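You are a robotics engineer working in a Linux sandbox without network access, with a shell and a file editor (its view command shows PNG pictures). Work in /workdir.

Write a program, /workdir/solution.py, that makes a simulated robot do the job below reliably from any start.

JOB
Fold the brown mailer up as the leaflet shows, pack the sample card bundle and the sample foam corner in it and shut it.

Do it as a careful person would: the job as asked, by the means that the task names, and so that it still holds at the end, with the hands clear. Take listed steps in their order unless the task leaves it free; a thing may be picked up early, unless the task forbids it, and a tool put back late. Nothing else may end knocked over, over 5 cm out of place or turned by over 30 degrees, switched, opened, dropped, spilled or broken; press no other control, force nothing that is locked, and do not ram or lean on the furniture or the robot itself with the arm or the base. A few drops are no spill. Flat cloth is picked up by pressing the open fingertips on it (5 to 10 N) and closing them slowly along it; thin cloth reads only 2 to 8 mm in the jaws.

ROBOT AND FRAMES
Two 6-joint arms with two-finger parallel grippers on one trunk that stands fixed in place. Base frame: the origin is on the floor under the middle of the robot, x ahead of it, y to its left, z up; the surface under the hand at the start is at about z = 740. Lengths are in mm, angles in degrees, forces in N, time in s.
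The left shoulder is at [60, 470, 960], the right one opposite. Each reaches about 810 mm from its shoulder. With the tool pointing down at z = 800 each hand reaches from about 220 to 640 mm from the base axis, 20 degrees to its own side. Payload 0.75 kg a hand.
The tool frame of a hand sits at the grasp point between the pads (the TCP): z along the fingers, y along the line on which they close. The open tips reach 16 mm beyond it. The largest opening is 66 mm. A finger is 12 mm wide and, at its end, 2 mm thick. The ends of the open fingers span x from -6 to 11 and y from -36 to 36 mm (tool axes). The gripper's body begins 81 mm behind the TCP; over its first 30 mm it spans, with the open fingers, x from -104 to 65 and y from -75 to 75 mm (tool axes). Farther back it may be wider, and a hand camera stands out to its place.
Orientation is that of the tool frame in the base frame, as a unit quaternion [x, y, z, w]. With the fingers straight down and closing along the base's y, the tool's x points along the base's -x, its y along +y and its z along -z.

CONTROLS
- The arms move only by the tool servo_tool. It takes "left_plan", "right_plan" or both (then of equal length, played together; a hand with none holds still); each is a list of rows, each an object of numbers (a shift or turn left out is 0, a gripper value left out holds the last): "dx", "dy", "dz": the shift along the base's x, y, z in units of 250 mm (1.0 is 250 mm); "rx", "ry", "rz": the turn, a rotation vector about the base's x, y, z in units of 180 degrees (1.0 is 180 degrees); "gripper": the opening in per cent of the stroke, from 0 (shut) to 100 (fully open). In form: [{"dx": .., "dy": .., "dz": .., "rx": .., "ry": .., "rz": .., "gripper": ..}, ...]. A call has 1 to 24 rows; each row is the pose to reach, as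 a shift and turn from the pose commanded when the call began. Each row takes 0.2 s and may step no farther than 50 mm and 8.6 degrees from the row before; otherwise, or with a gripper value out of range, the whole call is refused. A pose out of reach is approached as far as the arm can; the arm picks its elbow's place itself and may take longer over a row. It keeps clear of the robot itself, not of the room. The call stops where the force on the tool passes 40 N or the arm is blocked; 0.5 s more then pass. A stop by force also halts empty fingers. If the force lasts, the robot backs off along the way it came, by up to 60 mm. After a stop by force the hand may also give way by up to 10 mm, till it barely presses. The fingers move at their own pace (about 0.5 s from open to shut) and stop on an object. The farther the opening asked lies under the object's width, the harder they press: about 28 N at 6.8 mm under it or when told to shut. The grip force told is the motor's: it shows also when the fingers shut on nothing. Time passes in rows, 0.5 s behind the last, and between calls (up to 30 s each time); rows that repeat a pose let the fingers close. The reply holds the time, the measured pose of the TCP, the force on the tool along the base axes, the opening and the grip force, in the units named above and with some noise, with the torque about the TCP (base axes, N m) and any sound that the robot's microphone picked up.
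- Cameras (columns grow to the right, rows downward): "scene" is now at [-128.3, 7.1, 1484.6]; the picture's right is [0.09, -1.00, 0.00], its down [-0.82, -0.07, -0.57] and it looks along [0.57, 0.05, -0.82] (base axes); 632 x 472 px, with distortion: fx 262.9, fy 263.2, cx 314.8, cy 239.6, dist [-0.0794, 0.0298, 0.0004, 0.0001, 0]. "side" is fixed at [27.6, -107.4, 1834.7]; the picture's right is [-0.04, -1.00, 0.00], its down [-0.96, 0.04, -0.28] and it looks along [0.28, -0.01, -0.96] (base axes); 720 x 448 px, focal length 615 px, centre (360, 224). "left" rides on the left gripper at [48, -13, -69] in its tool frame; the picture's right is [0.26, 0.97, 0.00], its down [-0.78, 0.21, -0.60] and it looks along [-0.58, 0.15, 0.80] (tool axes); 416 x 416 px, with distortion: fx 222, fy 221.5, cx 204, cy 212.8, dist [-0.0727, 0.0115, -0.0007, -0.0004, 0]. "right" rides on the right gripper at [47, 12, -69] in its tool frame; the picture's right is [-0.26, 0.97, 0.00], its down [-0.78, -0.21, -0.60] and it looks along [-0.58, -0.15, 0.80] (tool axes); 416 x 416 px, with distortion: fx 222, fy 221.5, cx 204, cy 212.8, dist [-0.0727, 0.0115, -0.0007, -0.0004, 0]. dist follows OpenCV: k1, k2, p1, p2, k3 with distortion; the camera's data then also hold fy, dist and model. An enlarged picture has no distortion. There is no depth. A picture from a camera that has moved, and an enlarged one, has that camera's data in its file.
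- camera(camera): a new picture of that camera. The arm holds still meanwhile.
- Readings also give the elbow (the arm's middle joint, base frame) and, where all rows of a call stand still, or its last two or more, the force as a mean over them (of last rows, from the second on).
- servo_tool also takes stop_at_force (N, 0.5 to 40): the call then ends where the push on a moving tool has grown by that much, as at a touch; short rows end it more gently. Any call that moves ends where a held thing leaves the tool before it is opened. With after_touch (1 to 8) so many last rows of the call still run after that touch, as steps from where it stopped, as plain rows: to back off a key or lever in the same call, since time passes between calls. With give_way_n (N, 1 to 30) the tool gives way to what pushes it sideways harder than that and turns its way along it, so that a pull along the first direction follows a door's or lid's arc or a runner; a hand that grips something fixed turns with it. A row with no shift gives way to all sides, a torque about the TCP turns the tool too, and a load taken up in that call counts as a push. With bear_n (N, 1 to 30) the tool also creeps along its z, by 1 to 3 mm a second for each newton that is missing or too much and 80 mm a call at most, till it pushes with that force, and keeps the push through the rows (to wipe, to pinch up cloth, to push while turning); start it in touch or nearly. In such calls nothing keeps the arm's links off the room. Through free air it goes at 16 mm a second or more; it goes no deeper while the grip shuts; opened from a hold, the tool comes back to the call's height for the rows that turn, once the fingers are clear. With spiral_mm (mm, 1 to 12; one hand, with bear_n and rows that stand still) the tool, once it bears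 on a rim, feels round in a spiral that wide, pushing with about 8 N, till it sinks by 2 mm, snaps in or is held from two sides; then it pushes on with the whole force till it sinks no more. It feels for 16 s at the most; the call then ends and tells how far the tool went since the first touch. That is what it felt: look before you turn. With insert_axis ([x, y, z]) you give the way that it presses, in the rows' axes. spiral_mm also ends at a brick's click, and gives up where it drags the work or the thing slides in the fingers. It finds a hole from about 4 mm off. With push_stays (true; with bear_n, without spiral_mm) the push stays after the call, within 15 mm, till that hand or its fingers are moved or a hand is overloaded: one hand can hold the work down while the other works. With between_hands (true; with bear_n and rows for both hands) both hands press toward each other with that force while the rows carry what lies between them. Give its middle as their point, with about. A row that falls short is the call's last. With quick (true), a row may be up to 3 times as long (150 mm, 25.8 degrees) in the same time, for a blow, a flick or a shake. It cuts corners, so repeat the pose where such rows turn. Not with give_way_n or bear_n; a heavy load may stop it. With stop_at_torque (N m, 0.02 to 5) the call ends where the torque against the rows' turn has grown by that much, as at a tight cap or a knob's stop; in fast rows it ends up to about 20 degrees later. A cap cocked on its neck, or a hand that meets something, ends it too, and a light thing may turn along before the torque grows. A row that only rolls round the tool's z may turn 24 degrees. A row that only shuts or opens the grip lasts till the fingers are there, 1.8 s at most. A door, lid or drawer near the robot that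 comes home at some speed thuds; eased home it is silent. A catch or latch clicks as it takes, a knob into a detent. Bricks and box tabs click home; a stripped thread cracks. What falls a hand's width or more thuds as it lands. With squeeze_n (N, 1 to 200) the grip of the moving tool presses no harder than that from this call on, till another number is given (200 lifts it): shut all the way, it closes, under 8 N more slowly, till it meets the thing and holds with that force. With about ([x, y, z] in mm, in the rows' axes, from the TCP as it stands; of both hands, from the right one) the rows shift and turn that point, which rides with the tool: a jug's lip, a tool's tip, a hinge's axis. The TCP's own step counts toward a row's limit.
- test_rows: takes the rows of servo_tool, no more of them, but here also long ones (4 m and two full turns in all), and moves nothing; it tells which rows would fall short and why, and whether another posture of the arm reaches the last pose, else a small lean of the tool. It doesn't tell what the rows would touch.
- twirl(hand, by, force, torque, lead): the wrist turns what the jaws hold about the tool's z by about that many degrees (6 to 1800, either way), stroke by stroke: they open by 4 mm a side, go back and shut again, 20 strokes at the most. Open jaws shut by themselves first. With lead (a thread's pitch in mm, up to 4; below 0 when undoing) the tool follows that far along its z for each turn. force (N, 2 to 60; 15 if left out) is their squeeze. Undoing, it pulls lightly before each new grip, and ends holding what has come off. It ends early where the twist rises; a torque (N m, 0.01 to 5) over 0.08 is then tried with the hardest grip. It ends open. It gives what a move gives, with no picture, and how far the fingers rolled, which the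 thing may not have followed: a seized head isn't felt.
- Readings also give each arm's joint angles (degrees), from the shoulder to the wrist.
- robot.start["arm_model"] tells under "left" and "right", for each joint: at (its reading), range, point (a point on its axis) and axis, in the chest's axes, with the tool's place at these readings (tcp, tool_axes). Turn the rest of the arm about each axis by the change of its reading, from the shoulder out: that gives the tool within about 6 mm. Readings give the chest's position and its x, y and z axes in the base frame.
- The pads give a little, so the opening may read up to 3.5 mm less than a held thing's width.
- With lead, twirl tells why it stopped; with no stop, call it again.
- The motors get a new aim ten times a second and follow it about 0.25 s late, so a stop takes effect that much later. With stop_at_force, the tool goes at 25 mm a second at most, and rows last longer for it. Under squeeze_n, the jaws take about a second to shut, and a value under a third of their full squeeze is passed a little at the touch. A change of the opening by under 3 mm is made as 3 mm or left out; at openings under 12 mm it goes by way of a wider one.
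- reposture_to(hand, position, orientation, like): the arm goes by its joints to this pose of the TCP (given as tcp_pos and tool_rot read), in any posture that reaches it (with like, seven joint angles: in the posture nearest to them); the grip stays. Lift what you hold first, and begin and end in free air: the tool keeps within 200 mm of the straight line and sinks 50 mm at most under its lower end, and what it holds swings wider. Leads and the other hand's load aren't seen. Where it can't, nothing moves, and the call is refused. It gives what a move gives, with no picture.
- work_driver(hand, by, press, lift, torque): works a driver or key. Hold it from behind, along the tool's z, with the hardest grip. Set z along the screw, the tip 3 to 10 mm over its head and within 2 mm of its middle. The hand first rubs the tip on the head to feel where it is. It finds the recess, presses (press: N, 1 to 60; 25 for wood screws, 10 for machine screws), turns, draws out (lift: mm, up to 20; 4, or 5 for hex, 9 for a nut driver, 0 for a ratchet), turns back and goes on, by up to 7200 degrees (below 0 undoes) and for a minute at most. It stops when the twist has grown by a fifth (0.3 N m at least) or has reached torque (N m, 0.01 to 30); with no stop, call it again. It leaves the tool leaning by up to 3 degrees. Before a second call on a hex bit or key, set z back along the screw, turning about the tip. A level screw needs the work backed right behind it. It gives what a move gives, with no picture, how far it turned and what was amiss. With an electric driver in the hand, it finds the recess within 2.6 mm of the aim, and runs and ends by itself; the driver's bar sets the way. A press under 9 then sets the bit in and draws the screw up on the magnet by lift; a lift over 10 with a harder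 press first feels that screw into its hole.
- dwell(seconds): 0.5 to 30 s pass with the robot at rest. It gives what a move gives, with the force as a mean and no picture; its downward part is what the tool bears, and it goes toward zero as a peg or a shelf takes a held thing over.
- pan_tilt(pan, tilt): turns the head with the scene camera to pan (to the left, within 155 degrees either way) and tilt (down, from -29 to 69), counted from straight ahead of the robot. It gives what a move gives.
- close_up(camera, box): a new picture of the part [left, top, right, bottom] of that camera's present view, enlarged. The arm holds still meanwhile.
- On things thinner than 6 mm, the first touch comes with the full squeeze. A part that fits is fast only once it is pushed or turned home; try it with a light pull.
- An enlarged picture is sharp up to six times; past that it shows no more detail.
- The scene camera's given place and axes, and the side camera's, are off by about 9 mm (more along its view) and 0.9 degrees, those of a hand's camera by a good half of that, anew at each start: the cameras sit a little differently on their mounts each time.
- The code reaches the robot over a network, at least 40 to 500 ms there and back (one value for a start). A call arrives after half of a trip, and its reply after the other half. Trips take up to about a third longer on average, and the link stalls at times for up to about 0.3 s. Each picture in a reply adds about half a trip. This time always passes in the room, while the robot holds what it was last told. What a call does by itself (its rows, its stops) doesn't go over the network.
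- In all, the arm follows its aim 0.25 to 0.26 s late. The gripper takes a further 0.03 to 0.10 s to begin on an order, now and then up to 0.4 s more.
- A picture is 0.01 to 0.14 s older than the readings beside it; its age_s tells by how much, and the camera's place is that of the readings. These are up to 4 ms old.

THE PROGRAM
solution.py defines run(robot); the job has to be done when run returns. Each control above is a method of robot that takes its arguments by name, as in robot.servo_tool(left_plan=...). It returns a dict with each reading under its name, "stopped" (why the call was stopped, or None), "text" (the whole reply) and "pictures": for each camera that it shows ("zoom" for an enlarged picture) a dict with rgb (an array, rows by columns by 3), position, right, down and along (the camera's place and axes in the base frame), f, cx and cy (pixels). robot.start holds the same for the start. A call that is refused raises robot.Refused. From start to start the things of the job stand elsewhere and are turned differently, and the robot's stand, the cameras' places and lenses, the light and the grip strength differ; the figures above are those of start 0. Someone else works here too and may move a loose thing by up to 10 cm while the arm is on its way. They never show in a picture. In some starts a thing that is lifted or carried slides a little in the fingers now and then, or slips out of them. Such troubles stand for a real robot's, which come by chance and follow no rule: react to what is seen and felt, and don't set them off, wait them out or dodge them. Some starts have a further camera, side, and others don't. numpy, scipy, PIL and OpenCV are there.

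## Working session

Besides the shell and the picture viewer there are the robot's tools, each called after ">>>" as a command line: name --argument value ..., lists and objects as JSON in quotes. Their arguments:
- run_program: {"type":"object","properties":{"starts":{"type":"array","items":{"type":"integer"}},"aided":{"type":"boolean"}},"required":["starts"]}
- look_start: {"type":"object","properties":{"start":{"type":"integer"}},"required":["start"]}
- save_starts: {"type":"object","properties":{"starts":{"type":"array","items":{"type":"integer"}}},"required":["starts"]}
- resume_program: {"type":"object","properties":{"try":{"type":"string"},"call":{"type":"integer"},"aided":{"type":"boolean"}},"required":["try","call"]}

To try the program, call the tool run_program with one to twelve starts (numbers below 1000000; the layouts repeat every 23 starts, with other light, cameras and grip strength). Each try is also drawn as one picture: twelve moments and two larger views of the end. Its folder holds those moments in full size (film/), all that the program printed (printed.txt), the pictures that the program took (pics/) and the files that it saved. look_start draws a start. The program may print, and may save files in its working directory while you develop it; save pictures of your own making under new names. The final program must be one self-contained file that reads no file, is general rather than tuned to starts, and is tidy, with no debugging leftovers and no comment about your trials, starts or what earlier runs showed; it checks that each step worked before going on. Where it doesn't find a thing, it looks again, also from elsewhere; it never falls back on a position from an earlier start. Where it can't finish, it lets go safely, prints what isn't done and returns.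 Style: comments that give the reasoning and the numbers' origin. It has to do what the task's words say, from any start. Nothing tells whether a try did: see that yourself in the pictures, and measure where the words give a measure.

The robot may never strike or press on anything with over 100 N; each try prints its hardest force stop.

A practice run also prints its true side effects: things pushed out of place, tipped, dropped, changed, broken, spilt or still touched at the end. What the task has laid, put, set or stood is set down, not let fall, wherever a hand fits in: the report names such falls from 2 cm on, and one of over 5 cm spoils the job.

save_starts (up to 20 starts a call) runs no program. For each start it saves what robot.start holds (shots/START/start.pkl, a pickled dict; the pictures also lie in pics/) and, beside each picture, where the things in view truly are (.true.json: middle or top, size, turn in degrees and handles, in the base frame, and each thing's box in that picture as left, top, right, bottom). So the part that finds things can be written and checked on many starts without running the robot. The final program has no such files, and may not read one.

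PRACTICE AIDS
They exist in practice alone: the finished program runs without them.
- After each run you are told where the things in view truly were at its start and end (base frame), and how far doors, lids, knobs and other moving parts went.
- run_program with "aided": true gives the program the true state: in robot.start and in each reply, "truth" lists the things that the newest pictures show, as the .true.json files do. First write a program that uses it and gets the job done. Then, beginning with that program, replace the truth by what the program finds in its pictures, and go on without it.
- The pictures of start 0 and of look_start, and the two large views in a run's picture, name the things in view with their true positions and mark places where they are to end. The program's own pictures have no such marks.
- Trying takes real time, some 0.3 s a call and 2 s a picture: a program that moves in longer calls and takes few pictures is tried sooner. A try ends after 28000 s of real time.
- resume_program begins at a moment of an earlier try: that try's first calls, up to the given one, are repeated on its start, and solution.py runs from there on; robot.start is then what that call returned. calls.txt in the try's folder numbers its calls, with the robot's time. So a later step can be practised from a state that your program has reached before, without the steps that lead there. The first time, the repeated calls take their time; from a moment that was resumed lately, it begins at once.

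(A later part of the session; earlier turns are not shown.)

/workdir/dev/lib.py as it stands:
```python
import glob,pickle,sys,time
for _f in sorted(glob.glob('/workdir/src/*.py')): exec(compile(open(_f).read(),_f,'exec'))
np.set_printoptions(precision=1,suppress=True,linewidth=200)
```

```bash
cd /workdir; cat src/f_cell.py src/i_pack.py
```

```text
# ---------------------------------------------------------------- the work cell
DOWN = aim([0, 0, -1], [-1, 0, 0])
REST = {'left': np.array([300.0, 400, 210]), 'right': np.array([300.0, -400, 210])}
# Hand poses for calibrating: lean of the fingers forward and inward, turn about the vertical, distance of the camera.
# None leans straight away from the shoulder, where the wrist would be singular.
SURVEY = ((0.0, 0.0, -20, 290), (0.5, -0.2, -50, 230), (0.3, -0.3, -100, 250), (0.0, 0.0, -90, 210), (-0.25, 0.3, -70, 280),
          (-0.3, 0.6, 10, 270), (-0.4, 0.6, 60, 230), (0.1, 0.2, 100, 260), (0.0, 0.2, 40, 220), (0.2, 0.1, -10, 240))


class Cell(Arms):
    """The arms together with the cameras and what is known of the mailer."""

    def __init__(self, robot):
        super().__init__(robot)
        self.overview = View(robot.start['pictures']['scene'])
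        self.scene_error = np.zeros(6)
        self.mailer = None

    def picture(self, camera):
        return View(self.robot.camera(camera=camera)['pictures'][camera])

    def scene(self):
        return self.picture('scene').moved(self.scene_error)

    def hand_view(self, hand):
        """A picture of a hand's camera, with the camera where the calibration puts it."""
        (p, R), mount = self.arm[hand].pose(), self.arm[hand].mount
        return self.picture(hand).at(p + R @ mount.position, R @ mount.axes)

    def close_up(self, points):
        """An enlarged scene picture that holds the given points."""
        pixels = self.overview.moved(self.scene_error).project(points)
        size = self.overview.size
        half = np.minimum(size / 2, size * max(((np.ptp(pixels, axis=0) / 2 + 8) / size).max(), 1 / 12))
        middle = np.clip((pixels.min(0) + pixels.max(0)) / 2, half, size - half)
        box = [int(v) for v in (*(middle - half), *(middle + half))]
        return View(self.robot.close_up(camera='scene', box=box)['pictures']['zoom']).moved(self.scene_error)

    def mailer_view(self, mailer):
        return self.close_up(edge_points(mailer, self.overview.position)[0])

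    def fit_mailer(self, view, guess, folds=None, slack=10.0):
        """Fits the place, and the creases in folds (name: expected error in degrees), to a view."""
        folds = folds or {}

        def changed(x):
            return Mailer(guess.x + x[0], guess.y + x[1], guess.yaw + x[2],
                          guess.folds | {name: guess.folds[name] + d for name, d in zip(folds, x[3:])})

        scale = view.data['f'] / np.linalg.norm(view.position - guess.world([0, 0, 0]))     # pixels per mm
        reaches = [max(4, round(slack * scale * k)) for k in (2, 2, 1.2, 0.7)] + [4, 4]
        x, _, count, share = fit_outline(lambda x: (view, changed(x)), [slack, slack, slack / 3, *folds.values()], reaches)
        return changed(x), count, share

    def find_blank(self):
        guess = search_mailer(self.scene(), Mailer(350, 0, 0), range(0, 360, 4), 260)
        view = self.mailer_view(guess)
        blank = self.fit_mailer(view, guess)[0]
        _, _, count, share = self.fit_camera(view, blank)
        return (blank, view) if count > 120 and share > 0.6 else (None, None)

    @staticmethod
    def fit_camera(view, blank):
        return fit_outline(lambda x: (view.moved(x), blank), [12] * 3 + [0.02] * 3, (30, 30, 20, 12, 8, 5, 4))

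    def survey_poses(self, hand, blank):
        """Hand poses from which the hand's camera looks at the blank."""
        s = -SIDE[hand]
        for forward, inward, yaw, distance in SURVEY:
            R = aim([forward, -s * inward, -1], yawed(s * yaw) @ [-1, 0, 0])
            target = np.array([min(blank.x + 40, 390), blank.y + s * 50, 0])
            p = target - R @ (distance * unit([-0.58, 0.15 * s, 0.8]) + [48, -13 * s, -69])
            # Stay above the deck's edge, short of the leaflet and within easy reach.
            yield np.array([np.clip(p[0], 250, 370), s * np.clip(s * p[1], -20, 400), max(p[2], 115)]), R

    def survey(self, hand, blank):
        """Pictures of the blank from many postures; each gives the true pose of the camera relative to the blank."""
        arm, fixes, corners = self.arm[hand], [], []
        for p, R in self.survey_poses(hand, blank):
            if arm.solve(p, R, arm.wanted) is None:
                continue
            self.move({hand: [Way(p, R, OPEN)]}, step=48, turn=8)
            view = self.picture(hand)
            p, R = arm.pose()
            mount = view.at((view.position - p) @ R, R.T @ view.axes)
            corners.append([find_finger_corner(view, mount.project(finger_corner(side, arm.width)), side) for side in (-1, 1)])
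            x, information, count, share = fit_outline(lambda x: (view.moved(x), blank), [20] * 3 + [0.06] * 3,
                                                       (35, 35, 30, 20, 12, 8, 5, 4))
            if count > 60 and share > 0.6:
                # Play in the joints adds about 0.5 mm and 0.1 degrees to the fit's own uncertainty.
                doubt = np.linalg.inv(information) + np.diag([0.5] * 3 + [0.002] * 3) ** 2
                fixes.append((arm.q, view.moved(x), np.linalg.cholesky(np.linalg.inv(doubt)).T))
        self.move({hand: [Way(REST[hand], DOWN, OPEN)]}, step=48, turn=8)
        return fixes, mount, np.median(corners, 0), arm.width

    def calibrate(self):
        """Finds the errors of both arms and of the scene camera, with the flat blank as the gauge."""
        blank, view = self.find_blank()
        if blank is None:
            return False
        for arm in self.arm.values():
            arm.errors = np.zeros(18)
        surveys = {hand: self.survey(hand, blank) for hand in HANDS}
        again = self.find_blank()[0]
        if (again is None or np.hypot(again.x - blank.x, again.y - blank.y) > 2 or abs(wrap(again.yaw - blank.yaw)) > 1
                or min(len(s[0]) for s in surveys.values()) < 5):
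            return False
        # Expected sizes: joint zeros, the arm's foot, the camera's mount; then the blank's place and the table's height.
        sizes = np.r_[np.radians([1, 1, 1, 2.5, 2.5, 2.5]), [4] * 3, np.radians([0.3] * 3), [4] * 3, np.radians([0.35] * 3)]
        sizes = np.r_[sizes, sizes, 20, 20, 10, 0.03]

        def misses(x):
            out, pivot, Q = [x / sizes], blank.world([0, 0, 0]), spin([0, 0, x[39]])
            for hand, errors in zip(HANDS, (x[:18], x[18:36])):
                fixes, mount, corners, width = surveys[hand]
                mount = mount.moved(errors[12:])
                out.append((mount.project([finger_corner(side, width) for side in (-1, 1)]) - corners).ravel() / 0.8)
                for q, seen, weight in fixes:
                    p, R = self.arm[hand].pose(q, errors)
                    position = pivot + x[36:39] + Q @ (seen.position - pivot)
                    out.append(weight @ np.r_[p + R @ mount.position - position, turn_between(Q @ seen.axes, R @ mount.axes)])
            return np.concatenate(out)

        x = least_squares(misses, np.zeros(40), x_scale=sizes, loss='soft_l1', f_scale=2).x
        for hand, errors in zip(HANDS, (x[:18], x[18:36])):
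            errors[8] -= x[38]
            self.arm[hand].errors, self.arm[hand].mount = errors, surveys[hand][1].moved(errors[12:])
        self.mailer = Mailer(blank.x + x[36], blank.y + x[37], blank.yaw + np.degrees(x[39]))
        change = self.fit_camera(view, self.mailer)[0]
        self.scene_error = np.r_[self.scene_error[:3] + change[:3],
                                 turn_between(np.eye(3), spin(change[3:]) @ spin(self.scene_error[3:]))]
        return True

    def prepare(self):
        for hand in HANDS:
            self.reposture(hand, REST[hand], DOWN)
        if not any(self.calibrate() for _ in range(3)):
            raise Failed('the flat mailer was not found')
        self.room = Room(self.scene())

    def look(self, expected=None, measure=()):
        """Finds the mailer again, its creases being about as expected, and measures the creases named."""
        guess = self.mailer.but(expected)
        for _ in range(3):
            view = self.close_up(np.vstack([edge_points(m, self.overview.position)[0] for m in (self.mailer, guess)]))
            found = search_mailer(view, guess, range(-44, 45, 4), 130)
            if np.hypot(found.x - guess.x, found.y - guess.y) < 20 and abs(wrap(found.yaw - guess.yaw)) < 10:
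                break
            guess = self.mailer = search_mailer(self.scene(), guess, range(-60, 61, 4), 170)
        tensor = contrast(view, view.scale(found))
        loose = {name: 5 for name in ('back', 'lid', 'flap') if guess.folds['back'] > 5}
        mailer = self.fit_mailer(view, found, loose, 6)[0]
        for name in measure:
            angles = np.arange(-50 if 'ear' in name else -4, 131, 4)
            support = [edge_support(view, tensor, mailer.but({name: angle}), name) for angle in angles]
            mailer = mailer.but({name: float(angles[np.argmax(support)])})
        self.mailer = self.fit_mailer(view, mailer, loose | dict.fromkeys(measure, 3), 4)[0]
        return view




# ---------------------------------------------------------------- packing
class Grip:
    """A way to take a thing and lay it in the box: the spot gripped, in the thing's own frame, and where it goes."""

    def __init__(self, spot, place, turn):
        self.spot, self.place, self.turn = np.array([*spot, 0.0]), place, turn

    def axes(self, lean):
        """In the box the fingers close along X, and the hand leans forward to keep its camera off the lid."""
        return yawed(-self.turn) @ aim([0, lean, -1], [0, 1, 0])


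LEAN = 0.28
# For each thing: the hand, the width gripped, the squeeze in N (foam dents easily) and the two grips that fit the box.
PACKING = {'card bundle': ('left', 52, 14, [Grip((0, 0), (-24, 0), 0), Grip((0, 0), (-24, 0), 180)]),
           'foam corner': ('right', 24, 7, [Grip((-23, 10), (39, -8), 0), Grip((10, -23), (39, 6), -90)])}
SURE = 0.66                          # a picture of the thing matches better than this; anything else matches worse


class Packer(Folder):
    def find(self, name):
        """Looks over the whole table, then closely at the best match; the arms stand aside for a second look."""
        for aside in (0, 1):
            view = self.close_up(np.array([[x, y, 0] for x in (220, 700) for y in (-520, 520)]))
            thing = find_thing(view, name, np.array([450, 0, 0]), (230, 540))
            view = self.close_up(thing.middle + [[-90, -90, 0], [90, 90, 0], [-90, 90, 0], [90, -90, 0]])
            thing = find_thing(view, name, thing.middle, (21, 21))
            if thing.match > SURE:
                return thing
            self.swing(**{hand: Way(REST[hand] + [-40, -130 * SIDE[hand], 60], DOWN) for hand in HANDS})
        self.rest(*HANDS)
        return None

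    def grip_way(self, thing, grip, lean, lift, opening=None, push=(0, 0, 0)):
        R = yawed(thing.yaw) @ grip.axes(lean)
        return Way(thing.world(grip.spot) + (4 + lift) * UP - R @ TIP, R, opening, push)

    def haul(self, thing, goal, grip, lean, lift):
        """The easiest level way from one place of a thing to another, turning either way round: margin and poses."""
        hand, turn, options = PACKING[thing.name][0], wrap(goal.yaw - thing.yaw), []
        for turn in (turn, turn - 360 * np.sign(turn)):
            for delay in (1, 2.5):
                count = int(max(abs(turn) / 8, np.linalg.norm(goal.middle - thing.middle) / 30, 2))
                ways = [self.grip_way(Thing(thing.name, *(thing.middle + part * (goal.middle - thing.middle))[:2],
                                            thing.yaw + turn * part ** delay), grip, lean, lift) for part in np.linspace(0, 1, count + 1)]
                options.append((self.comfort(hand, [self.grip_way(thing, grip, lean, 0)] + ways) - abs(turn) / 60 - delay / 2, ways))
        return max(options, key=lambda option: option[0])

    def holds(self, name):
        hand, width = PACKING[name][:2]
        return abs(self.arm[hand].width - width + 3) < 7

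    def pick(self, thing, grip, lean):
        """Takes a thing off the table after a last look from the hand; False if it has gone or is not in the jaws."""
        hand, width, squeeze, _ = PACKING[thing.name]
        opening = min(OPEN, width + 22)
        self.swing(**{hand: self.grip_way(thing, grip, lean, 130, OPEN)})
        self.go(hand, self.grip_way(thing, grip, lean, 50))
        seen = find_thing(self.hand_view(hand), thing.name, thing.middle, (30, 30))
        turn = wrap(seen.yaw - thing.yaw, 180 if thing.name == 'card bundle' else 360)
        self.say('pick', thing.name, seen.middle - thing.middle, turn, seen.match)
        if seen.match < SURE - 0.1 or np.linalg.norm(seen.middle - thing.middle) > 20 or abs(turn) > 15:
            return False
        thing.middle, thing.yaw = seen.middle, thing.yaw + turn
        self.settle(hand, self.grip_way(thing, grip, lean, 22, opening), 1.2)
        self.touch(hand, self.grip_way(thing, grip, lean, 0))
        self.touch(hand, self.grip_way(thing, grip, lean, 0, 0), squeeze_n=squeeze)
        self.say('gripped', self.arm[hand].width, self.where(hand))
        return self.holds(thing.name)

    def set_down(self, thing, grip, lean, opening):
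        """Lowers what the hand holds onto the table or the box's floor and opens; False if it did not get there."""
        hand = PACKING[thing.name][0]
        self.touch(hand, self.grip_way(thing, grip, lean, 2, push=-2 * UP), step=9, carrying=True)
        self.say('down', self.arm[hand].width, self.where(hand))
        if self.where(hand)[2] > 14:
            return False
        self.shift(hand, 0 * UP, opening, free=False)
        self.shift(hand, 25 * UP, free=False, step=9, squeeze_n=200)
        return True

    def lift_off(self, hand):
        """Straight up from whatever the hand did, sideways out from before the lid, and to rest."""
        if self.where(hand)[2] < 100:
            self.shift(hand, 0 * UP, OPEN, free=False, squeeze_n=200)
            self.shift(hand, (115 - self.where(hand)[2]) * UP, free=False, step=20)
        if abs(self.where(hand)[0]) < 200:
            self.shift(hand, [SIDE[hand] * 240 - self.where(hand)[0], 0, 10])
        self.rest(hand)

    def park(self, thing, spots):
        """Lays a thing down on the handiest of some free spots, turned so that it is easy to take again."""
        hand, _, _, grips = PACKING[thing.name]
        options = []
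        for lean in (LEAN, 0.6, -0.3):
            for grip in grips:
                for spot in spots:
                    # The hand's camera points forward and outward, 60 degrees from where it points in the box.
                    goal = Thing(thing.name, *spot, grip.turn - 90 - 60 * SIDE[hand])
                    margin, ways = self.haul(thing, goal, grip, lean, 14)
                    options.append((min(margin, 10) - 2 * (lean != LEAN), ways, goal, grip, lean))
        margin, ways, goal, grip, lean = max(options, key=lambda option: option[0])
        self.say('park', thing.name, margin, goal.middle, lean)
        if margin < -12:
            raise Failed(f'the {thing.name} is out of reach')
        if self.pick(thing, grip, lean):
            if self.go(hand, *self.haul(thing, goal, grip, lean, 14)[1], step=25, free=False, carrying=True):
                self.set_down(goal, grip, lean, OPEN)
        self.lift_off(hand)

    def in_box(self, name, place, turn):
        return Thing(name, *self.mailer.world([*place, 0])[:2], self.mailer.yaw + turn)

    def ways_into_box(self, thing, grip):
        """Low over the table to the side of the box, so that a slip is no fall, and only then up and over the wall."""
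        hand = PACKING[thing.name][0]
        goal = self.in_box(thing.name, grip.place, grip.turn)
        beside = self.in_box(thing.name, (SIDE[hand] * 285, -8), grip.turn)
        margin, ways = self.haul(thing, beside, grip, LEAN, 14)
        near = self.in_box(thing.name, (SIDE[hand] * 150, -8), grip.turn)
        return margin, ways + [self.grip_way(near, grip, LEAN, 14)], [self.grip_way(t, grip, LEAN, 78) for t in (near, goal)], goal

    def load(self, thing):
        """One attempt to lay a thing in the box; True if it was let go there."""
        hand, width, _, grips = PACKING[thing.name]
        margin, grip = max(((self.ways_into_box(thing, grip)[0], grip) for grip in grips), key=lambda option: option[0])
        self.say('load', thing.name, margin)
        if margin < -5:
            self.park(thing, self.free_spots(thing, self.mailer.world([[x, y, 0] for x in (-230, 0, 230) for y in (-60, 60)])))
            return False
        if self.pick(thing, grip, LEAN):
            _, low, over, goal = self.ways_into_box(thing, grip)
            if all(self.go(hand, *ways, step=25, free=False, carrying=True) and self.holds(thing.name) for ways in (low, over)):
                self.note('over')
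                if self.set_down(goal, grip, LEAN, width + 8):
                    self.shift(hand, 75 * UP, step=20)
                    return True
        self.lift_off(hand)
        return False

    def inspect(self, hand, name):
        """Looks into the box with a hand's camera."""
        R = aim([0, LEAN, -1], [0, 1, 0])
        if abs(self.where(hand)[0]) > 100:
            self.swing(**{hand: self.way([SIDE[hand] * 230, -12, 115], R, OPEN)})
        self.go(hand, self.way([SIDE[hand] * 20, -12, 105], R, OPEN))
        return find_thing(self.hand_view(hand), name, self.mailer.world([0, 0, 0]), (66, 66), THICK + BOARD, CARD)

    def make_room(self, bundle):
        """Pushes the bundle to the left; the open fingers could not put it that near the wall."""
        X, Y, _ = self.mailer.local(bundle.middle)

        def at(x, z):
            return self.way([x, np.clip(Y, -8, 3), z], aim([0, LEAN, -1], [0, 1, 0]), 0)

        self.go('left', at(X + 42, 100), at(X + 42, 30))
        self.touch('left', at(X + 42, 9), at(-16, 9))
        self.note('pushed')
        self.touch('left', at(-8, 12))
        self.go('left', at(-8, 110))

    def is_inside(self, thing):
        return thing.match > SURE - 0.1 and (np.abs(self.mailer.local(thing.corners())[:, :2]) < [92, 62]).all()

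    def free_spots(self, thing, keep_off):
        """The nearest few spots on the thing's side of the table that are clear of some points and of the leaflet."""
        s = -SIDE[PACKING[thing.name][0]]
        spots = np.array([(x, s * y, 0) for x in range(290, 600, 40) for y in range(200, 520, 40)], float)
        room = np.array([min(np.linalg.norm((keep_off - spot)[:, :2], axis=1).min() - 105, self.room.off_leaflet(spot) - 120,
                             depth_in(self.room.table, spot)[0] - 65, 0) for spot in spots])
        cost = np.linalg.norm(spots - thing.middle, axis=1) + np.linalg.norm(spots - [380, s * 400, 0], axis=1) - 10 * room
        return spots[np.argsort(cost)[:4], :2]

    def put_aside(self, name, keep_off):
        """Moves a thing if it lies within 40 mm of where the mailer will be."""
        for _ in range(4):
            thing = self.find(name)
            if thing is None:
                raise Failed(f'the {name} was not found')
            if np.linalg.norm((keep_off[:, None] - thing.corners())[..., :2], axis=2).min() > 40:
                return
            self.park(thing, self.free_spots(thing, keep_off))

    def pack(self, name):
        """Gets a thing into the box and returns it as seen there."""
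        hand = PACKING[name][0]
        for _ in range(7):
            self.look()
            thing = self.find(name)
            if thing and not self.is_inside(thing):
                if not self.load(thing):
                    continue
            thing = self.inspect(hand, name)
            self.say('inspected', self.mailer.local(thing.middle), wrap(thing.yaw - self.mailer.yaw), thing.match)
            if self.is_inside(thing):
                return thing
            self.lift_off(hand)
        raise Failed(f'the {name} is not in the box')
```

```bash
cd /workdir; cat dev/go.py dev/devjob.py dev/mk.sh dev/n.sh dev/dry.py; cat runs/090*/notes.txt | cut -c1-220
```

```text
from devjob import *
from coll import *
import traceback
def go(robot,ck=None,first=None,last=None,cheat=True,notes=True,setup=None):
    if ck: ck='/workdir/runs/%s/ck_%s.pkl'%tuple(ck.split(':'))
    j=begin(robot,Job,ck); D=getattr(j,'dry',0); j.cheat=cheat
    out=sys.stdout
    if not D: sys.stdout=open('notes.txt','w',buffering=1)
    if not notes: j.note=lambda t:0; j.foot=lambda h,t:0
    if D:
        st=int(os.environ.get('ST',12)); watch(j,os.environ.get('PAN','') or False)
        L=glob.glob('/workdir/runs/084_start%d/log.pkl'%st)
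        if L: p=[p for k,p in pickle.load(open(L[0],'rb')) if p['tag']=='all'][0]; v=View(p).moved(p['scene_error'])
        else: v=View(pickle.load(open('/workdir/shots/%d/start.pkl'%st,'rb'))['pictures']['scene'])
        j.room=Room(v); T={n:find_thing(v,n,np.array([450,0,0]),(230,540)) for n in PACKING}
        if not ck: j.mailer=search_mailer(v,Mailer(350,0,0),range(0,360,4),260)
        j.find=lambda n:T[n]; j.hand_view=lambda h:0; j.holds=lambda n:True; j.say=lambda *a:(a[0] in('park','load')) and say(j,*a)
        import lib; lib.find_thing=lambda v,n,*a:T[n]
        sd=j.set_down
        def set_down(t,*a): T[t.name]=t; return sd(t,*a)
        j.set_down=set_down
    if setup: setup(j)
    S=j.stages(); names=[n for n,_ in S]
    if ck and not first: first=names[names.index(ck.split('ck_')[1][:-4])+1]
    try:
        for n,f in S[names.index(first or 'cal'):names.index(last or 'shut')+1]:
            f(); check(j,n)
            if D: print('==',n)
    except Failed as e: print('FAILED',e); print('FAILED',e,file=out)
    except Exception: traceback.print_exc(file=out)
    finally: sys.stdout=out; end(j)
    return j
from lib import *
import os
SHORT={'front wall':'front','back wall':'back','lid':'lid','tuck flap':'flap'}
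for _h in HANDS: SHORT.update({_h+' outer wall':_h+' outer',_h+' wall top':_h+' top',_h+' inner wall':_h+' inner',_h+' front ear':_h+' front ear',_h+' back ear':_h+' back ear',_h+' lid wing':_h+' wing'})
def tfolds(truth): return {SHORT[t['name'][13:]]:t['now'] for t in truth or [] if 'now' in t}
def tpose(truth):
    for t in truth or []:
        if t['name']=='brown mailer': return t['centre'][:2]+[t['yaw'],t['tilt']]
    return []
def ab(n): return ''.join(w[0] for w in n.split()) if ' ' in n else n
def fs(f,lim=1.5): return ' '.join('%s=%.0f'%(ab(k),v) for k,v in sorted(f.items()) if abs(v)>lim)
class Rec:
    def __init__(s,robot): s.robot=robot; s.start=robot.start; s.log=[]; s.n=0; s.truth=None; s.job=None; s.tag=''; s.Refused=robot.Refused
    def __getattr__(s,name):
        f=getattr(s.robot,name)
        def call(**kw):
            r=f(**kw); s.n+=1
            if r.get('stopped'): print('STOP',s.n,r['stopped'])
            if 'sound' in r.get('text','').lower() or 'click' in r.get('text','').lower(): print('HEARD',s.n,r.get('heard','?'+r['text'][-80:]))
            for c,p in (r.get('pictures') or {}).items():
                if name not in('camera','close_up'): continue
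                s.truth=r.get('truth'); p=dict(p); p['truth']=s.truth; p['tag']=s.tag; p['n']=s.n; p['state']={k:v for k,v in s.job.reply.items() if k not in('pictures','text','truth','arm_model')}
                j=s.job; p['scene_error']=j.scene_error; p['mailer']=j.mailer and (j.mailer.x,j.mailer.y,j.mailer.yaw,dict(j.mailer.folds)); p['errors']={h:j.arm[h].errors for h in HANDS}; p['guess']=s.__dict__.get('guess'); p['mounts']={h:(j.arm[h].mount.position,j.arm[h].mount.axes,j.arm[h].pose()) for h in HANDS if hasattr(j.arm[h],'mount')}
                s.log.append((kw.get('camera')+('_zoom' if c=='zoom' else ''),p))
            return r
        return call
def begin(robot,cls,ck=None):
    rec=Rec(robot)
    if ck:
        d=pickle.load(open(ck,'rb')); j=object.__new__(cls); j.__dict__.update(d['job']); j.robot=rec; rec.n=d['n']; j.reply=d['reply']; [a.__dict__.setdefault('synced',True) for a in j.arm.values()]
    else: j=cls(rec)
    rec.job=j; return j
def check(j,name):
    if getattr(j,'dry',0): return
    d={k:v for k,v in j.__dict__.items() if k not in('robot','reply') and not callable(v)}
    o=d['overview'].at(d['overview'].position,d['overview'].axes); d['overview']=o
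    for v in [o]+[a.mount for a in j.arm.values() if hasattr(a,'mount')]:
        for k in ('rgb','bright','brown','robot'): v.__dict__.pop(k,None)
        v.data={k:x for k,x in v.data.items() if k!='rgb'}
    pickle.dump(dict(job=d,n=j.robot.n,reply={k:v for k,v in j.reply.items() if k!='pictures'}),open('ck_%s.pkl'%name,'wb')); isinstance(name,str) and print('CK',name,j.robot.n)
def end(j): pickle.dump(j.robot.log,open('log.pkl','wb'))
def peek(j,tag,P=None,rad=150):
    j.robot.tag=tag
    if P is None: v=j.mailer_view(j.mailer)
    else: v=j.close_up(j.mailer.world(np.array(P)+rad*np.array([[1,0,0],[-1,0,0],[0,1,0],[0,-1,0]])))
    j.robot.tag=''; f=tfolds(j.robot.truth); print(tag,'|',fs(f),tpose(j.robot.truth)); return v,f
def tip(j,h,t=TIP): p,R=j.arm[h].pose(); return j.mailer.local(p+R@t)
def rep(j,h,tag='',t=TIP):
    a=j.arm[h]; p,R=a.pose(a.wanted); print(tag,h[0],'want',j.mailer.local(p+R@t),'at',tip(j,h,t),'F',a.force@j.mailer.axes)
def at(j,P,R,g=None,t=TIP,F=(0,0,0)):
    R=j.mailer.axes@R; return Way(j.mailer.world(P)-R@t,R,g,j.mailer.axes@F)
class Dry:
    start=None; Refused=Exception
    def dwell(s,**k): return s.job.reply
def dry(j):
    def play(commands,**o):
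        for h,p in commands.items():
            a=j.arm[h]; a.command=p[-1][0]; a.q=a.command+a.lag(a.command,0)
            for q,g in p:
                if g is not None: a.opening=a.width=g
            P,R=a.pose(); z=min((P+R@(TIP+[0,s*a.opening/2,0]))[2] for s in(-1,1)); a.force=np.array([0,0,3*max(0,2-z)])
        return True
    for a in j.arm.values(): a.lag_terms=a.lag_terms*0; a.learn=lambda k:0; a.lead=lambda q,p:0*q
    def reposture(h,p,R,bend=1):
        a=j.arm[h]; q=a.posture(p,R,bend)
        if q is None: raise Failed('reposture %s'%p)
        j.play({h:[(x,None) for x in np.linspace(a.q,q,20)]}); a.wanted=q; a.push=np.zeros(3); a.trim=np.zeros(3); a.synced=True
    j.reposture=reposture
    j.play=play; j.close_up=lambda *a,**k:None; j.picture=lambda *a,**k:None; j.mailer_view=lambda *a,**k:None
    j.fit_mailer=lambda v,g,*a,**k:(g,300,1.0); j.robot.robot.job=j; j.dry=True
_begin=begin
def begin(robot,cls,ck=None):
    if isinstance(robot,Dry) and not ck:
        robot.start=pickle.load(open('/workdir/shots/12/start.pkl','rb')); j=_begin(robot,cls); j.mailer=Mailer(*eval(os.environ.get('M','387,130,-88')))
        for h,a in j.arm.items(): a.q=a.wanted=a.command=a.solve(REST[h],DOWN,a.q); a.synced=True
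        j.prepare=lambda:None
    else: j=_begin(robot,cls,ck)
    if isinstance(robot,Dry): dry(j)
    return j

def trace(j):
    move=j.move; j.robot.moves=[]
    def wrapped(ways,**o):
        q0={h:j.arm[h].q for h in ways}; ok=move(ways,**o)
        for h in ways:
            a=j.arm[h]; p,R,pts,ax=a.chain(a.q)
            j.robot.moves.append(dict(h=h,q=a.q,q0=q0[h],qc=a.command,want=a.wanted,s=a.heading,g=a.load(a.q),F=a.force,T=np.array(j.reply.get(h+'_wrist_torque',[0,0,0])),free=o.get('free',True),J=np.r_[np.cross(ax,p-pts).T,ax.T],R=R,tag=j.robot.tag,n=j.robot.n))
        return ok
    j.move=wrapped
def end(j):
    pickle.dump(j.robot.log,open('log.pkl','wb')); pickle.dump(j.robot.__dict__.get('moves',[]),open('moves.pkl','wb'))
def tf(j,n=None,P=(0,-60,30),r=110):
    j.close_up(j.mailer.world(np.array(P)+r*np.array([[1,0,0],[-1,0,0],[0,1,0],[0,-1,0]]))); f=tfolds(j.robot.truth)
    return f.get(n,np.nan) if n else fs(f)
def hover(j,h,w,tol=0.8):
    a=j.arm[h]; off=np.zeros(3)
    for k in range(4):
        j.move({h:[Way(w.p+off,w.R,w.opening)]},free=k==0); e=w.p-a.pose()[0]
        if np.abs(e[:2]).max()<tol: break
        off=off+e*[1,1,0]
    return j.mailer.axes.T@off
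def relook(j,tag='look'):
    v,f=peek(j,tag); j.mailer=j.fit_mailer(v,j.mailer.but(f))[0]
def wait(j,s): j.take(j.robot.dwell(seconds=s))
def note(j,tag):
    j.robot.tag=tag; j.close_up(j.mailer.world(np.array([[230,0,0],[-230,0,0],[0,200,100],[0,-120,0]]))); j.robot.tag=''
    if getattr(j,'dry',0): return
    s=' '.join('%s%s w%.0f F%s'%(h[0],np.round(j.where(h)).astype(int).tolist(),j.arm[h].width,np.round(j.arm[h].force@j.mailer.axes).astype(int).tolist()) for h in HANDS if j.where(h)[2]<170).replace(', ',',')
    print(' ',tag,s,'|',fs(tfolds(j.robot.truth)),str(tpose(j.robot.truth)).replace('.0','').replace(' ',''))
Hands.note=note
def relook(j,tag='look',dryf=None):
    if getattr(j,'dry',0): j.mailer=j.mailer.but(dryf); return
    j.robot.tag=tag; v=j.mailer_view(j.mailer); j.robot.tag=''; f=tfolds(j.robot.truth); m,c,s=j.fit_mailer(v,j.mailer.but(f),slack=14); j.mailer=m
    print(tag,'|',fs(f),tpose(j.robot.truth),'fit %.0f %.0f %.1f n%d %.2f'%(m.x,m.y,m.yaw,c,s))
def fold(j,**f):
    j.mailer=j.mailer.but({k.replace('_',' '):v for k,v in f.items()})

def need(j,name,lo,hi=999):
    if getattr(j,'dry',0): return
    v=tfolds(j.robot.truth).get(name)
    if v is not None and not lo<=v<=hi: raise Failed('%s=%.0f'%(name,v))

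def resync(j):
    if getattr(j,'dry',0):
        for a in j.arm.values(): a.synced=True
        return
    L=pickle.load(open('/workdir/runs/051_start12/ck_ri.pkl','rb'))['job']['arm']
    for h in HANDS: j.arm[h].lag_terms=L[h].lag_terms; j.arm[h].lag_doubt=L[h].lag_doubt; j.reposture(h,REST[h],DOWN)
def foot(j,h,tag):
    j.robot.tag=tag; j.close_up(j.mailer.world(np.array([[150,0,0],[-150,0,0],[0,100,100],[0,-80,0]]))); j.robot.tag=''
    if getattr(j,'dry',0): return
    f=tfolds(j.robot.truth); o,t,i=[f.get(h+' '+n,np.nan) for n in('outer','top','inner')]; a=np.radians(np.cumsum([o,t,i])); L=np.array([63.1,6.8,65.3])
    s=' '.join('%s%s w%.1f F%s'%(k[0],np.round(j.where(k)).astype(int).tolist(),j.arm[k].width,np.round(j.arm[k].force@j.mailer.axes).astype(int).tolist()) for k in HANDS).replace(', ',',')
    print(' ',tag,s,'g%.0f'%j.reply[h+'_grip_force'],'| %.1f %.1f %.1f foot u%.1f z%.1f'%(o,t,i,93.2+L@np.cos(a),1.5+L@np.sin(a)),'b%.0f f%.0f'%(f.get('back',np.nan),f.get('front',np.nan)),str(tpose(j.robot.truth)).replace('.0','').replace(' ',''))
Hands.foot=foot

def say(j,*a): print('   ',*[np.round(x,2) if isinstance(x,(float,np.floating)) else x for x in a])
Hands.say=say
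def things(j):
    out=''
    for t in j.robot.truth or []:
        if t['name'].startswith('sample'): out+=' %s%s yaw%.0f t%.0f'%(t['name'][7],np.round(j.mailer.local(np.array(t['centre'])-TABLE)).astype(int).tolist(),wrap(t['yaw']-j.mailer.yaw),t.get('tilt',0))
    return out
_look=Cell.look
def devlook(j,expected=None,measure=()):
    if getattr(j,'dry',0): j.mailer=j.mailer.but(expected); return
    j.robot.tag='look:'+','.join(measure); g=j.mailer.but(expected); j.robot.guess=(g.x,g.y,g.yaw,dict(g.folds)); v=_look(j,expected,measure); j.robot.tag=''
    f=tfolds(j.robot.truth); m=j.mailer; tp=tpose(j.robot.truth)
    s=' '.join('%s=%.0f/%.0f'%(ab(k),m.folds[k],f.get(k,np.nan)) for k in measure)
    bad=' '.join('%s=%.0f/%.0f'%(ab(k),m.folds[k],f[k]) for k in f if k not in measure and abs(f[k]-m.folds[k])>9)
    print('#%d look %.0f %.0f %.0f'%(j.robot.n,m.x,m.y,m.yaw),'(%+.0f %+.0f %+.0f t%.0f)'%(m.x-tp[0],m.y-tp[1],wrap(m.yaw-tp[2]),tp[3]) if tp else '',s,bad and '~ '+bad)
    if getattr(j,'cheat',0): j.mailer=m.but({k:f[k] for k in measure if k in f})
    check(j,j.robot.n)
    return v
Cell.look=devlook
#!/bin/bash
# mk.sh "args of go"
printf "import sys; sys.path.insert(0,'/workdir/dev')\nfrom go import *\ndef run(robot): go(robot,$1)\n" > /workdir/solution.py
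#!/bin/bash
# notes of the last run, or of run $1; $2 = width
d=$(ls -d /workdir/runs/${1:-}* | tail -1); cut -c1-${2:-175} $d/notes.txt | sed 's/ (the readings are from after the stop)//; s/; the commanded pose is now the measured one//'
import sys,os,runpy; sys.path.insert(0,'/workdir/dev')
import devjob
os.makedirs('/tmp/dry',exist_ok=True); os.chdir('/tmp/dry')
runpy.run_path('/workdir/solution.py')['run'](devjob.Dry())
-108 1 51
    landed [ 1.6  0.2 -0.8] -1.66 [-0.08, 0.78, -0.03] [ 2.4 -1.6 22.7]
  bitten 15 l[-107,87,1] w56 F[4,2,18] r[53,-37,4] w0 F[-2,1,27] | front=23 [360,85,-74,0]
  t19 g13 l[-109,85,11] w55 F[7,7,6] r[53,-37,4] w0 F[-1,1,29] | back=18 front=23 [360,85,-73,0]
STOP 147 stopped in row 2 (left hand): the held thing left the tool; the commanded pose is now the measured one
  t26 g0 l[-109,81,13] w50 F[7,5,7] r[53,-37,4] w0 F[0,-1,28] | back=7 front=23 lbe=2 [359,85,-73,0]
  off l[-108,86,25] w62 F[0,-1,-1] r[53,-37,4] w0 F[0,0,29] | back=2 front=23 [358,86,-72,0]
-108 1 50
    landed [ 3.4 -0.2  0.3] -0.92 [0.21, -0.95, 0.08] [-3.   0.2 27.6]
  bitten 0 l[-106,90,3] w50 F[3,3,25] r[53,-37,4] w0 F[-1,-1,28] | front=23 [358,86,-72,0]
  t19 g0 l[-107,86,12] w48 F[4,6,13] r[53,-37,4] w0 F[1,-1,28] | front=23 [358,86,-72,0]
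  off l[-108,87,25] w62 F[-1,0,-1] r[53,-37,4] w0 F[2,-1,30] | front=23 [358,86,-72,0]
```

View /workdir/v/a.png

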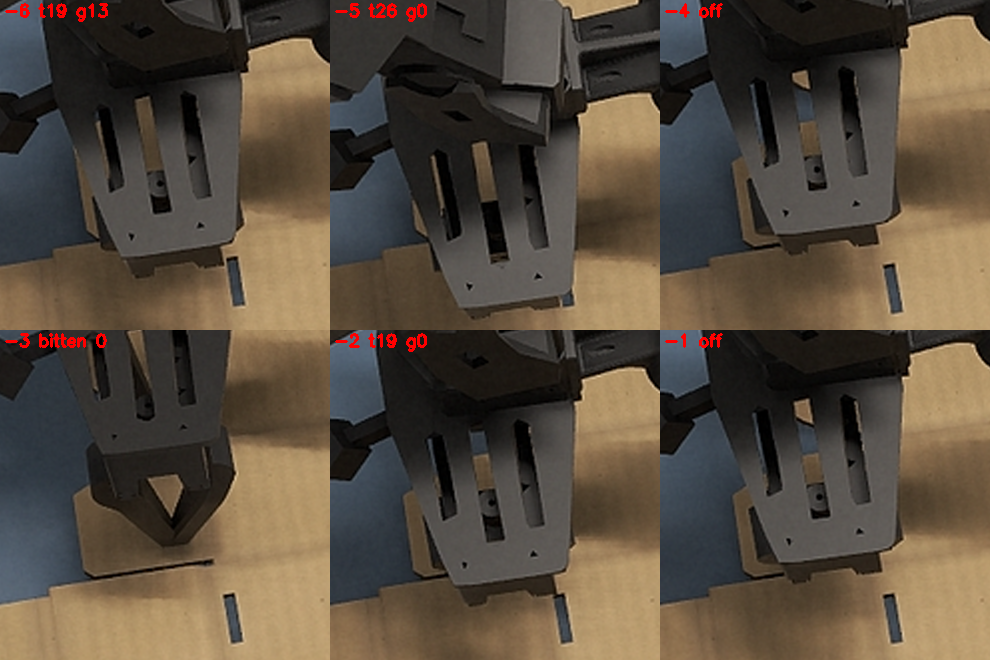

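```bash
cd /workdir; cat dev/coll.py; cat src/c_vision.py | sed -n 1,200p
```

```text
from lib import *
from scipy.spatial import cKDTree
def boxpts(x,y,z,s=12):
    g=[np.linspace(a,b,max(2,int(abs(b-a)/s)+2)) for a,b in (x,y,z)]; P=np.stack(np.meshgrid(*g,indexing='ij'),-1).reshape(-1,3)
    lo,hi=P.min(0),P.max(0); return P[((P==lo)|(P==hi)).any(1)]
def hand_cloud(hand,g):
    parts={}
    for s,n in ((-1,'f-'),(1,'f+')):
        P=[]
        for d in list(range(0,74,5))+[85,97]:
            w=5.5+0.32*min(d,73)
            P+=[[2.5+x,s*(g/2+y),16-d] for x in np.linspace(-w,w,3+int(w/6)) for y in (0.087*min(d,73),min(1.8+0.43*d,27))]
        parts[n]=np.array(P)
    cy=13*SIDE[hand]
    parts['rail']=boxpts((-25,25),(-77,77),(-110,-81)); parts['cam']=boxpts((30,68),(cy-18,cy+18),(-105,-62))
    parts['d405']=boxpts((-104,-25),(-23,23),(-150,-95)); parts['wrist']=boxpts((-30,30),(-30,30),(-220,-110),18)
    return parts
def cloud(arm,q,g):
    p,R=arm.pose(q); parts={k:p+v@R.T for k,v in hand_cloud(arm.hand,g).items()}
    _,_,pts,_=arm.chain(q); a,b=pts[2],pts[4]; u=unit(b-a); v=unit(np.cross(u,[0,0.1,1])); w=np.cross(u,v)
    parts['forearm']=np.array([a+(b-a)*t+32*(np.cos(k)*v+np.sin(k)*w) for t in np.linspace(0,1,14) for k in np.arange(0,6.2,0.8)])
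    return parts
def boxdist(P,lo,hi):
    d=np.maximum(np.array(lo)-P,P-np.array(hi)); return np.where((d<0).all(1),d.max(1),np.linalg.norm(d.clip(0),axis=1))
def panel_dist(m,P,names=None):
    out={}
    for n,(R,t) in m.placed().items():
        if names and n not in names: continue
        L=(P-t)@R; o=PANELS[n]['outline']; near=(L[:,:2]>o.min(0)-25).all(1)&(L[:,:2]<o.max(0)+25).all(1)&(abs(L[:,2])<25)
        if not near.any(): continue
        c=o.astype(np.float32); d=np.array([max(0,-cv2.pointPolygonTest(c,(float(x),float(y)),True)) for x,y in L[near,:2]])
        out[n]=np.hypot(d,L[near,2]-1.5).min()-1.5
    return out
def audit(j,qs,gs,panels=False):
    C={h:cloud(j.arm[h],qs[h],gs[h]) for h in HANDS}; out={}
    A={h:np.vstack(list(C[h].values())) for h in HANDS}; N={h:np.concatenate([[k]*len(v) for k,v in C[h].items()]) for h in HANDS}
    d,i=cKDTree(A['left']).query(A['right']); k=d.argmin(); out['arms']=(d[k],N['left'][i[k]]+'/'+N['right'][k],18)
    for h in HANDS:
        d=boxdist(A[h],[-400,-605,-100],[185,605,93]); out[h[0]+' deck']=(d.min(),N[h][d.argmin()],10)
        d=boxdist(A[h]-np.outer(A[h][:,2],[0.21,0,0]),[497,-700,-100],[900,-10,265]); out[h[0]+' leaflet']=(d.min(),N[h][d.argmin()],10)
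        k=~np.isin(N[h],['f-','f+']); out[h[0]+' table']=(A[h][k,2].min(),N[h][k][A[h][k,2].argmin()],12)
        out[h[0]+' q5']=(abs(np.degrees(qs[h][4])),'',14); a=j.arm[h]
        lim=np.degrees(np.minimum(qs[h]-a.limits[:,0],a.limits[:,1]-qs[h])); out[h[0]+' lim']=(lim.min(),'j%d'%lim.argmin(),8)
        out[h[0]+' reach']=(np.degrees(np.radians(168.7)-qs[h][2]),'',22)
        if panels and j.mailer:
            for part,P in C[h].items():
                if panels=='body' and part in('f-','f+'): continue
                for n,d in panel_dist(j.mailer,P).items(): out['%s %s:%s'%(h[0],part,n)]=(d,'',6)
    return out
def watch(j,panels='body'):
    play=j.play
    def wrapped(commands,**o):
        worst={}; gs={h:j.arm[h].opening for h in HANDS}
        for i in range(max(map(len,commands.values()))):
            qs={h:j.arm[h].q for h in HANDS}
            for h,p in commands.items():
                q,g=p[min(i,len(p)-1)]; qs[h]=q+j.arm[h].lag(q,0)-j.arm[h].lead(q,getattr(j,'_push',{}).get(h,j.arm[h].push)); gs[h]=gs[h] if g is None else g
            for k,v in audit(j,qs,gs,panels).items():
                if v[0]<v[2] and (k=='arms' or k[0] in [h[0] for h in commands]) and v[0]<worst.get(k,(1e9,))[0]: worst[k]=v
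        s=' '.join('%s=%.0f%s;'%(k,v[0],v[1] and '('+v[1]+')') for k,v in worst.items())
        if s and s!=getattr(watch,'last',''): print('   !',*[('%s:%d'%(f.name,f.lineno)) for f in __import__('traceback').extract_stack() if f.name not in('wrapped','move','wm') and 'workdir' in f.filename and 'dev' not in f.filename][-2:],s)
        watch.last=s
        return play(commands,**o)
    j.play=wrapped
    move=j.move
    def wm(ways,**o):
        j._push={h:(w[-1].push+j.arm[h].push)/2 for h,w in ways.items()}
        return move(ways,**o)
    j.move=wm
class Mock:
    Refused=Exception
    def __init__(s,st=12): s.start=pickle.load(open('/workdir/shots/%d/start.pkl'%st,'rb'))
def mock(cls,m,st=12):
    j=cls(Mock(st)); j.mailer=m
    for h,a in j.arm.items(): a.q=a.wanted=a.command=a.solve(REST[h],DOWN,a.q); a.synced=True
    def play(commands,**o):
        for h,p in commands.items():
            a=j.arm[h]; a.q=a.command=p[-1][0]
            for q,g in p:
                if g is not None: a.opening=a.width=g
        return True
    j.play=play; return j
# ---------------------------------------------------------------- pictures
class View:
    """A picture with its camera, and maps of how brown and how bright it is and of where the robot is."""

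    def __init__(self, picture):
        self.data = picture
        self.position = picture['position'] - TABLE
        self.axes = Rotation.from_matrix(np.c_[picture['right'], picture['down'], picture['along']]).as_matrix()
        self.rgb = cv2.GaussianBlur(picture['rgb'].astype(np.float32), (0, 0), 0.7)
        self.size = np.array(self.rgb.shape[1::-1])
        self.bright = self.rgb.sum(2)
        self.brown = (self.rgb[..., 0] - self.rgb[..., 2]) / (self.bright + 60)
        # The robot is black or dark grey; the opening spares the board's thin dark edges.
        dark = (self.bright < 130) | ((self.bright < 260) & (np.ptp(self.rgb, axis=2) < 0.04 * self.bright + 3))
        kernel = np.ones((5, 5), np.uint8)
        self.robot = cv2.dilate(cv2.morphologyEx(dark.astype(np.uint8), cv2.MORPH_OPEN, kernel), kernel).astype(np.float32)

    def moved(self, change):
        """The same picture with its camera shifted by change[:3] and turned by change[3:]."""
        return self.at(self.position + change[:3], spin(change[3:]) @ self.axes)

    def at(self, position, axes):
        view = object.__new__(View)
        view.__dict__.update(self.__dict__, position=position, axes=axes)
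        return view

    def project(self, points):
        d = (np.asarray(points, float) - self.position) @ self.axes
        depth = np.maximum(d[..., 2], 0.4 * np.linalg.norm(d, axis=-1))     # keeps what is behind out of the picture
        x, y = d[..., 0] / depth, d[..., 1] / depth
        if 'dist' in self.data:
            k1, k2, p1, p2, k3 = self.data['dist']
            r2 = x * x + y * y
            gain = 1 + r2 * (k1 + r2 * (k2 + r2 * k3))
            x, y = (x * gain + 2 * p1 * x * y + p2 * (r2 + 2 * x * x),
                    y * gain + 2 * p2 * x * y + p1 * (r2 + 2 * y * y))
        f = self.data['f']
        return np.stack([self.data['cx'] + f * x, self.data['cy'] + self.data.get('fy', f) * y], -1)

    def scale(self, mailer):
        """Pixels per mm at the mailer."""
        return self.data['f'] / np.linalg.norm(self.position - mailer.world([0, 0, 0]))

    def inside(self, pixels):
        return ((pixels > 2) & (pixels < self.size - 3)).all(-1)


def sample(image, pixels):
    pixels = pixels.astype(np.float32)
    return cv2.remap(image, pixels[..., 0], pixels[..., 1], cv2.INTER_LINEAR, borderMode=cv2.BORDER_REPLICATE)


def make_edges(spacing=4.0):
    """Points along all panel edges: panel number, place in the flat blank, outward direction, is it a cut edge."""
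    rows = []
    for number, panel in enumerate(PANELS.values()):
        corners = panel['outline']
        sense = np.sign(cv2.contourArea(corners.astype(np.float32), True))
        for i, (a, b) in enumerate(zip(corners, np.roll(corners, -1, 0))):
            along, count = unit(b - a), max(1, int(np.linalg.norm(b - a) / spacing))
            for part in (np.arange(count) + 0.5) / count:
                rows.append([number, *(a + part * (b - a)), BOARD / 2, sense * along[1], -sense * along[0], 0, i in panel['cut']])
    rows = np.array(rows, float)
    return rows[:, 0].astype(int), rows[:, 1:4], rows[:, 4:7], rows[:, 7] > 0


EDGE_PANEL, EDGE_PLACE, EDGE_OUTWARD, EDGE_CUT = make_edges()


def edge_points(mailer, eye):
    """The edge points in the room, on the face of the board that is turned to the eye, and their directions."""
    placed = list(mailer.placed().values())
    R = np.array([p[0] for p in placed])[EDGE_PANEL]
    points = np.einsum('nij,nj->ni', R, EDGE_PLACE) + np.array([p[1] for p in placed])[EDGE_PANEL]
    normal = R[:, :, 2] * np.sign(((eye - points) * R[:, :, 2]).sum(1))[:, None]
    return points + normal * BOARD / 2, np.einsum('nij,nj->ni', R, EDGE_OUTWARD), normal


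def first_hit(mailer, eye, points):
    """For the rays from the eye through the points: the first panel met (or -1), and how far beyond the point."""
    rays = points - eye
    nearest, panel_hit = np.full(len(points), np.inf), np.full(len(points), -1)
    for number, (name, (R, t)) in enumerate(mailer.placed().items()):
        origin, d = (eye - t) @ R, rays @ R
        reach = (BOARD / 2 - origin[2]) / np.where(np.abs(d[:, 2]) < 1e-9, 1e-9, d[:, 2])
        x, y = (origin[:2] + reach[:, None] * d[:, :2]).T[..., None]
        a = PANELS[name]['outline']
        b = np.roll(a, -1, 0)
        crossing = ((a[:, 1] > y) != (b[:, 1] > y)) & (x < a[:, 0] + (y - a[:, 1]) * (b[:, 0] - a[:, 0]) / (b[:, 1] - a[:, 1] + 1e-9))
        hit = (crossing.sum(1) % 2 == 1) & (reach > 0) & (reach < nearest)
        nearest[hit], panel_hit[hit] = reach[hit], number
    return panel_hit, (nearest - 1) * np.linalg.norm(rays, axis=1)


def seen_edges(view, mailer):
    """The edge points that the view should show: numbers, pixels, outward picture directions, is it the outline."""
    points, outward, normal = edge_points(mailer, view.position)
    pixels = view.project(points)
    along = view.project(points + np.cross(normal, outward)) - pixels
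    across = np.c_[along[:, 1], -along[:, 0]] / (np.linalg.norm(along, axis=1, keepdims=True) + 1e-9)
    across *= np.sign(((view.project(points + outward) - pixels) * across).sum(1))[:, None]
    ray = points - view.position
    ray /= np.linalg.norm(ray, axis=1, keepdims=True)
    aside = across @ view.axes[:, :2].T
    front, depth = first_hit(mailer, view.position, points - 2 * outward)
    visible = view.inside(pixels) & ((front == EDGE_PANEL) | (depth > -3)) & (np.abs((ray * normal).sum(1)) > 0.06)
    behind = first_hit(mailer, view.position, points + 5 * aside)[0]
    chosen = np.flatnonzero(visible & (np.linalg.norm(along, axis=1) > 0.05))
    return chosen, pixels[chosen], across[chosen], behind[chosen] < 0


def find_outline(view, pixels, across, reach):
    """Looks across the expected outline, up to reach pixels, for the step from brown to not brown."""
    steps = np.arange(-reach - 1.5, reach + 1.6, 0.5)
    line = pixels[:, None] + across[:, None] * steps[:, None]
    brown = sample(view.brown, line)
    free = (sample(view.robot, line) < 0.1) & view.inside(line)
    fall, steps = (brown[:, :-6] - brown[:, 6:]) * free[:, 3:-3], steps[3:-3]
    best = (np.minimum(fall, 0.25) * (1 - 0.3 * np.abs(steps) / reach) + 0.1 * fall).argmax(1).clip(2, len(steps) - 3)
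    near = np.take_along_axis(fall, best[:, None] + np.arange(-2, 3), 1)
    weight = near.clip(0) ** 4 + 1e-12
    offset = steps[best] + 0.5 * weight @ np.arange(-2, 3) / weight.sum(1)
    found = (near[:, 2] > 0.07) & (near[:, 0] > 0) & (near[:, 4] > 0)
    return pixels + across * offset[:, None], found, free[:, len(steps) // 2 + 3]


def fit_outline(scene, spread, reaches):
    """Fits parameters so that the model's outline lies on the pictured one.

    scene(parameters) gives the view and the mailer; spread is how far each parameter may be expected to be from
    zero. Returns the parameters, their information matrix, the number of outline points that agree, and their share.
    """
    spread = np.asarray(spread, float)
    x, prior = np.zeros(len(spread)), np.diag(spread ** -2)
    for reach in reaches:
        view, mailer = scene(x)
        chosen, pixels, across, outline = seen_edges(view, mailer)
        if outline.sum() < 10:
            return x, prior, 0, 0.0
        target, found, free = find_outline(view, pixels[outline], across[outline], reach)
        chosen, target, across = chosen[outline][found], target[found], across[outline][found]

        def misses(parameters):
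            v, m = scene(parameters)
            return ((v.project(edge_points(m, v.position)[0][chosen]) - target) * across).sum(1)

        miss = misses(x)
        slope = np.stack([(misses(x + d) - miss) / d.sum() for d in np.diag(spread / 100)], 1)
        step = np.zeros(len(x))
        for k in range(5):
            # Cauchy weights with a shrinking scale: stray matches count less and less.
            scale = max(reach / (2 + 2 * k), 0.6)
            weight = 0.25 / (scale ** 2 + (miss + slope @ step) ** 2)
            information = slope.T @ (slope * weight[:, None]) + prior
            step = -np.linalg.solve(information, slope.T @ (weight * miss) + prior @ x)
        x = x + step
    agree = int((np.abs(miss + slope @ step) < 1.5).sum())
    return x, information, agree, agree / max(free.sum(), agree, 1)


def carried(name):
    """Numbers of a panel and of all that hang on it."""
    names = [name]
    for other, panel in PANELS.items():
        if panel['parent'] in names:
            names.append(other)
    return [list(PANELS).index(n) for n in names]


def contrast(view, scale):
    """Structure tensor (xx, xy, yy) of the colours' logarithms, per mm; scale is in pixels per mm."""
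    logs = cv2.GaussianBlur(np.log(view.rgb + 20), (0, 0), 0.5 * scale)
    dy, dx = np.gradient(logs * scale, axis=(0, 1))
    return cv2.GaussianBlur(np.dstack([(dx * dx).mean(2), (dx * dy).mean(2), (dy * dy).mean(2)]), (0, 0), 1.0 * scale)


def edge_support(view, tensor, mailer, name):
    """How well the picture bears out the free edges and the outline of a panel and of what hangs on it."""
    chosen, pixels, across, outline = seen_edges(view, mailer)
    keep = np.isin(EDGE_PANEL[chosen], carried(name)) & (EDGE_CUT[chosen] | outline)
    if not keep.any():
        return 0.0
    pixels, (nx, ny), outline = pixels[keep, None], across[keep].T, outline[keep]
    xx, xy, yy = sample(tensor, pixels)[:, 0].T
    sharp = np.sqrt(np.maximum(xx * nx * nx + 2 * xy * nx * ny + yy * ny * ny, 0))
    gap = across[keep, None] * 3.5 * view.scale(mailer)
    inner, outer = sample(view.brown, pixels - gap)[:, 0], sample(view.brown, pixels + gap)[:, 0]
    support = np.minimum(sharp / 0.06, 1) + outline * np.clip((inner - outer) / 0.12, 0, 1) - 0.5 * (1 + outline) - (inner < 0.04)
    return float(support @ (sample(view.robot, pixels)[:, 0] < 0.1))
```

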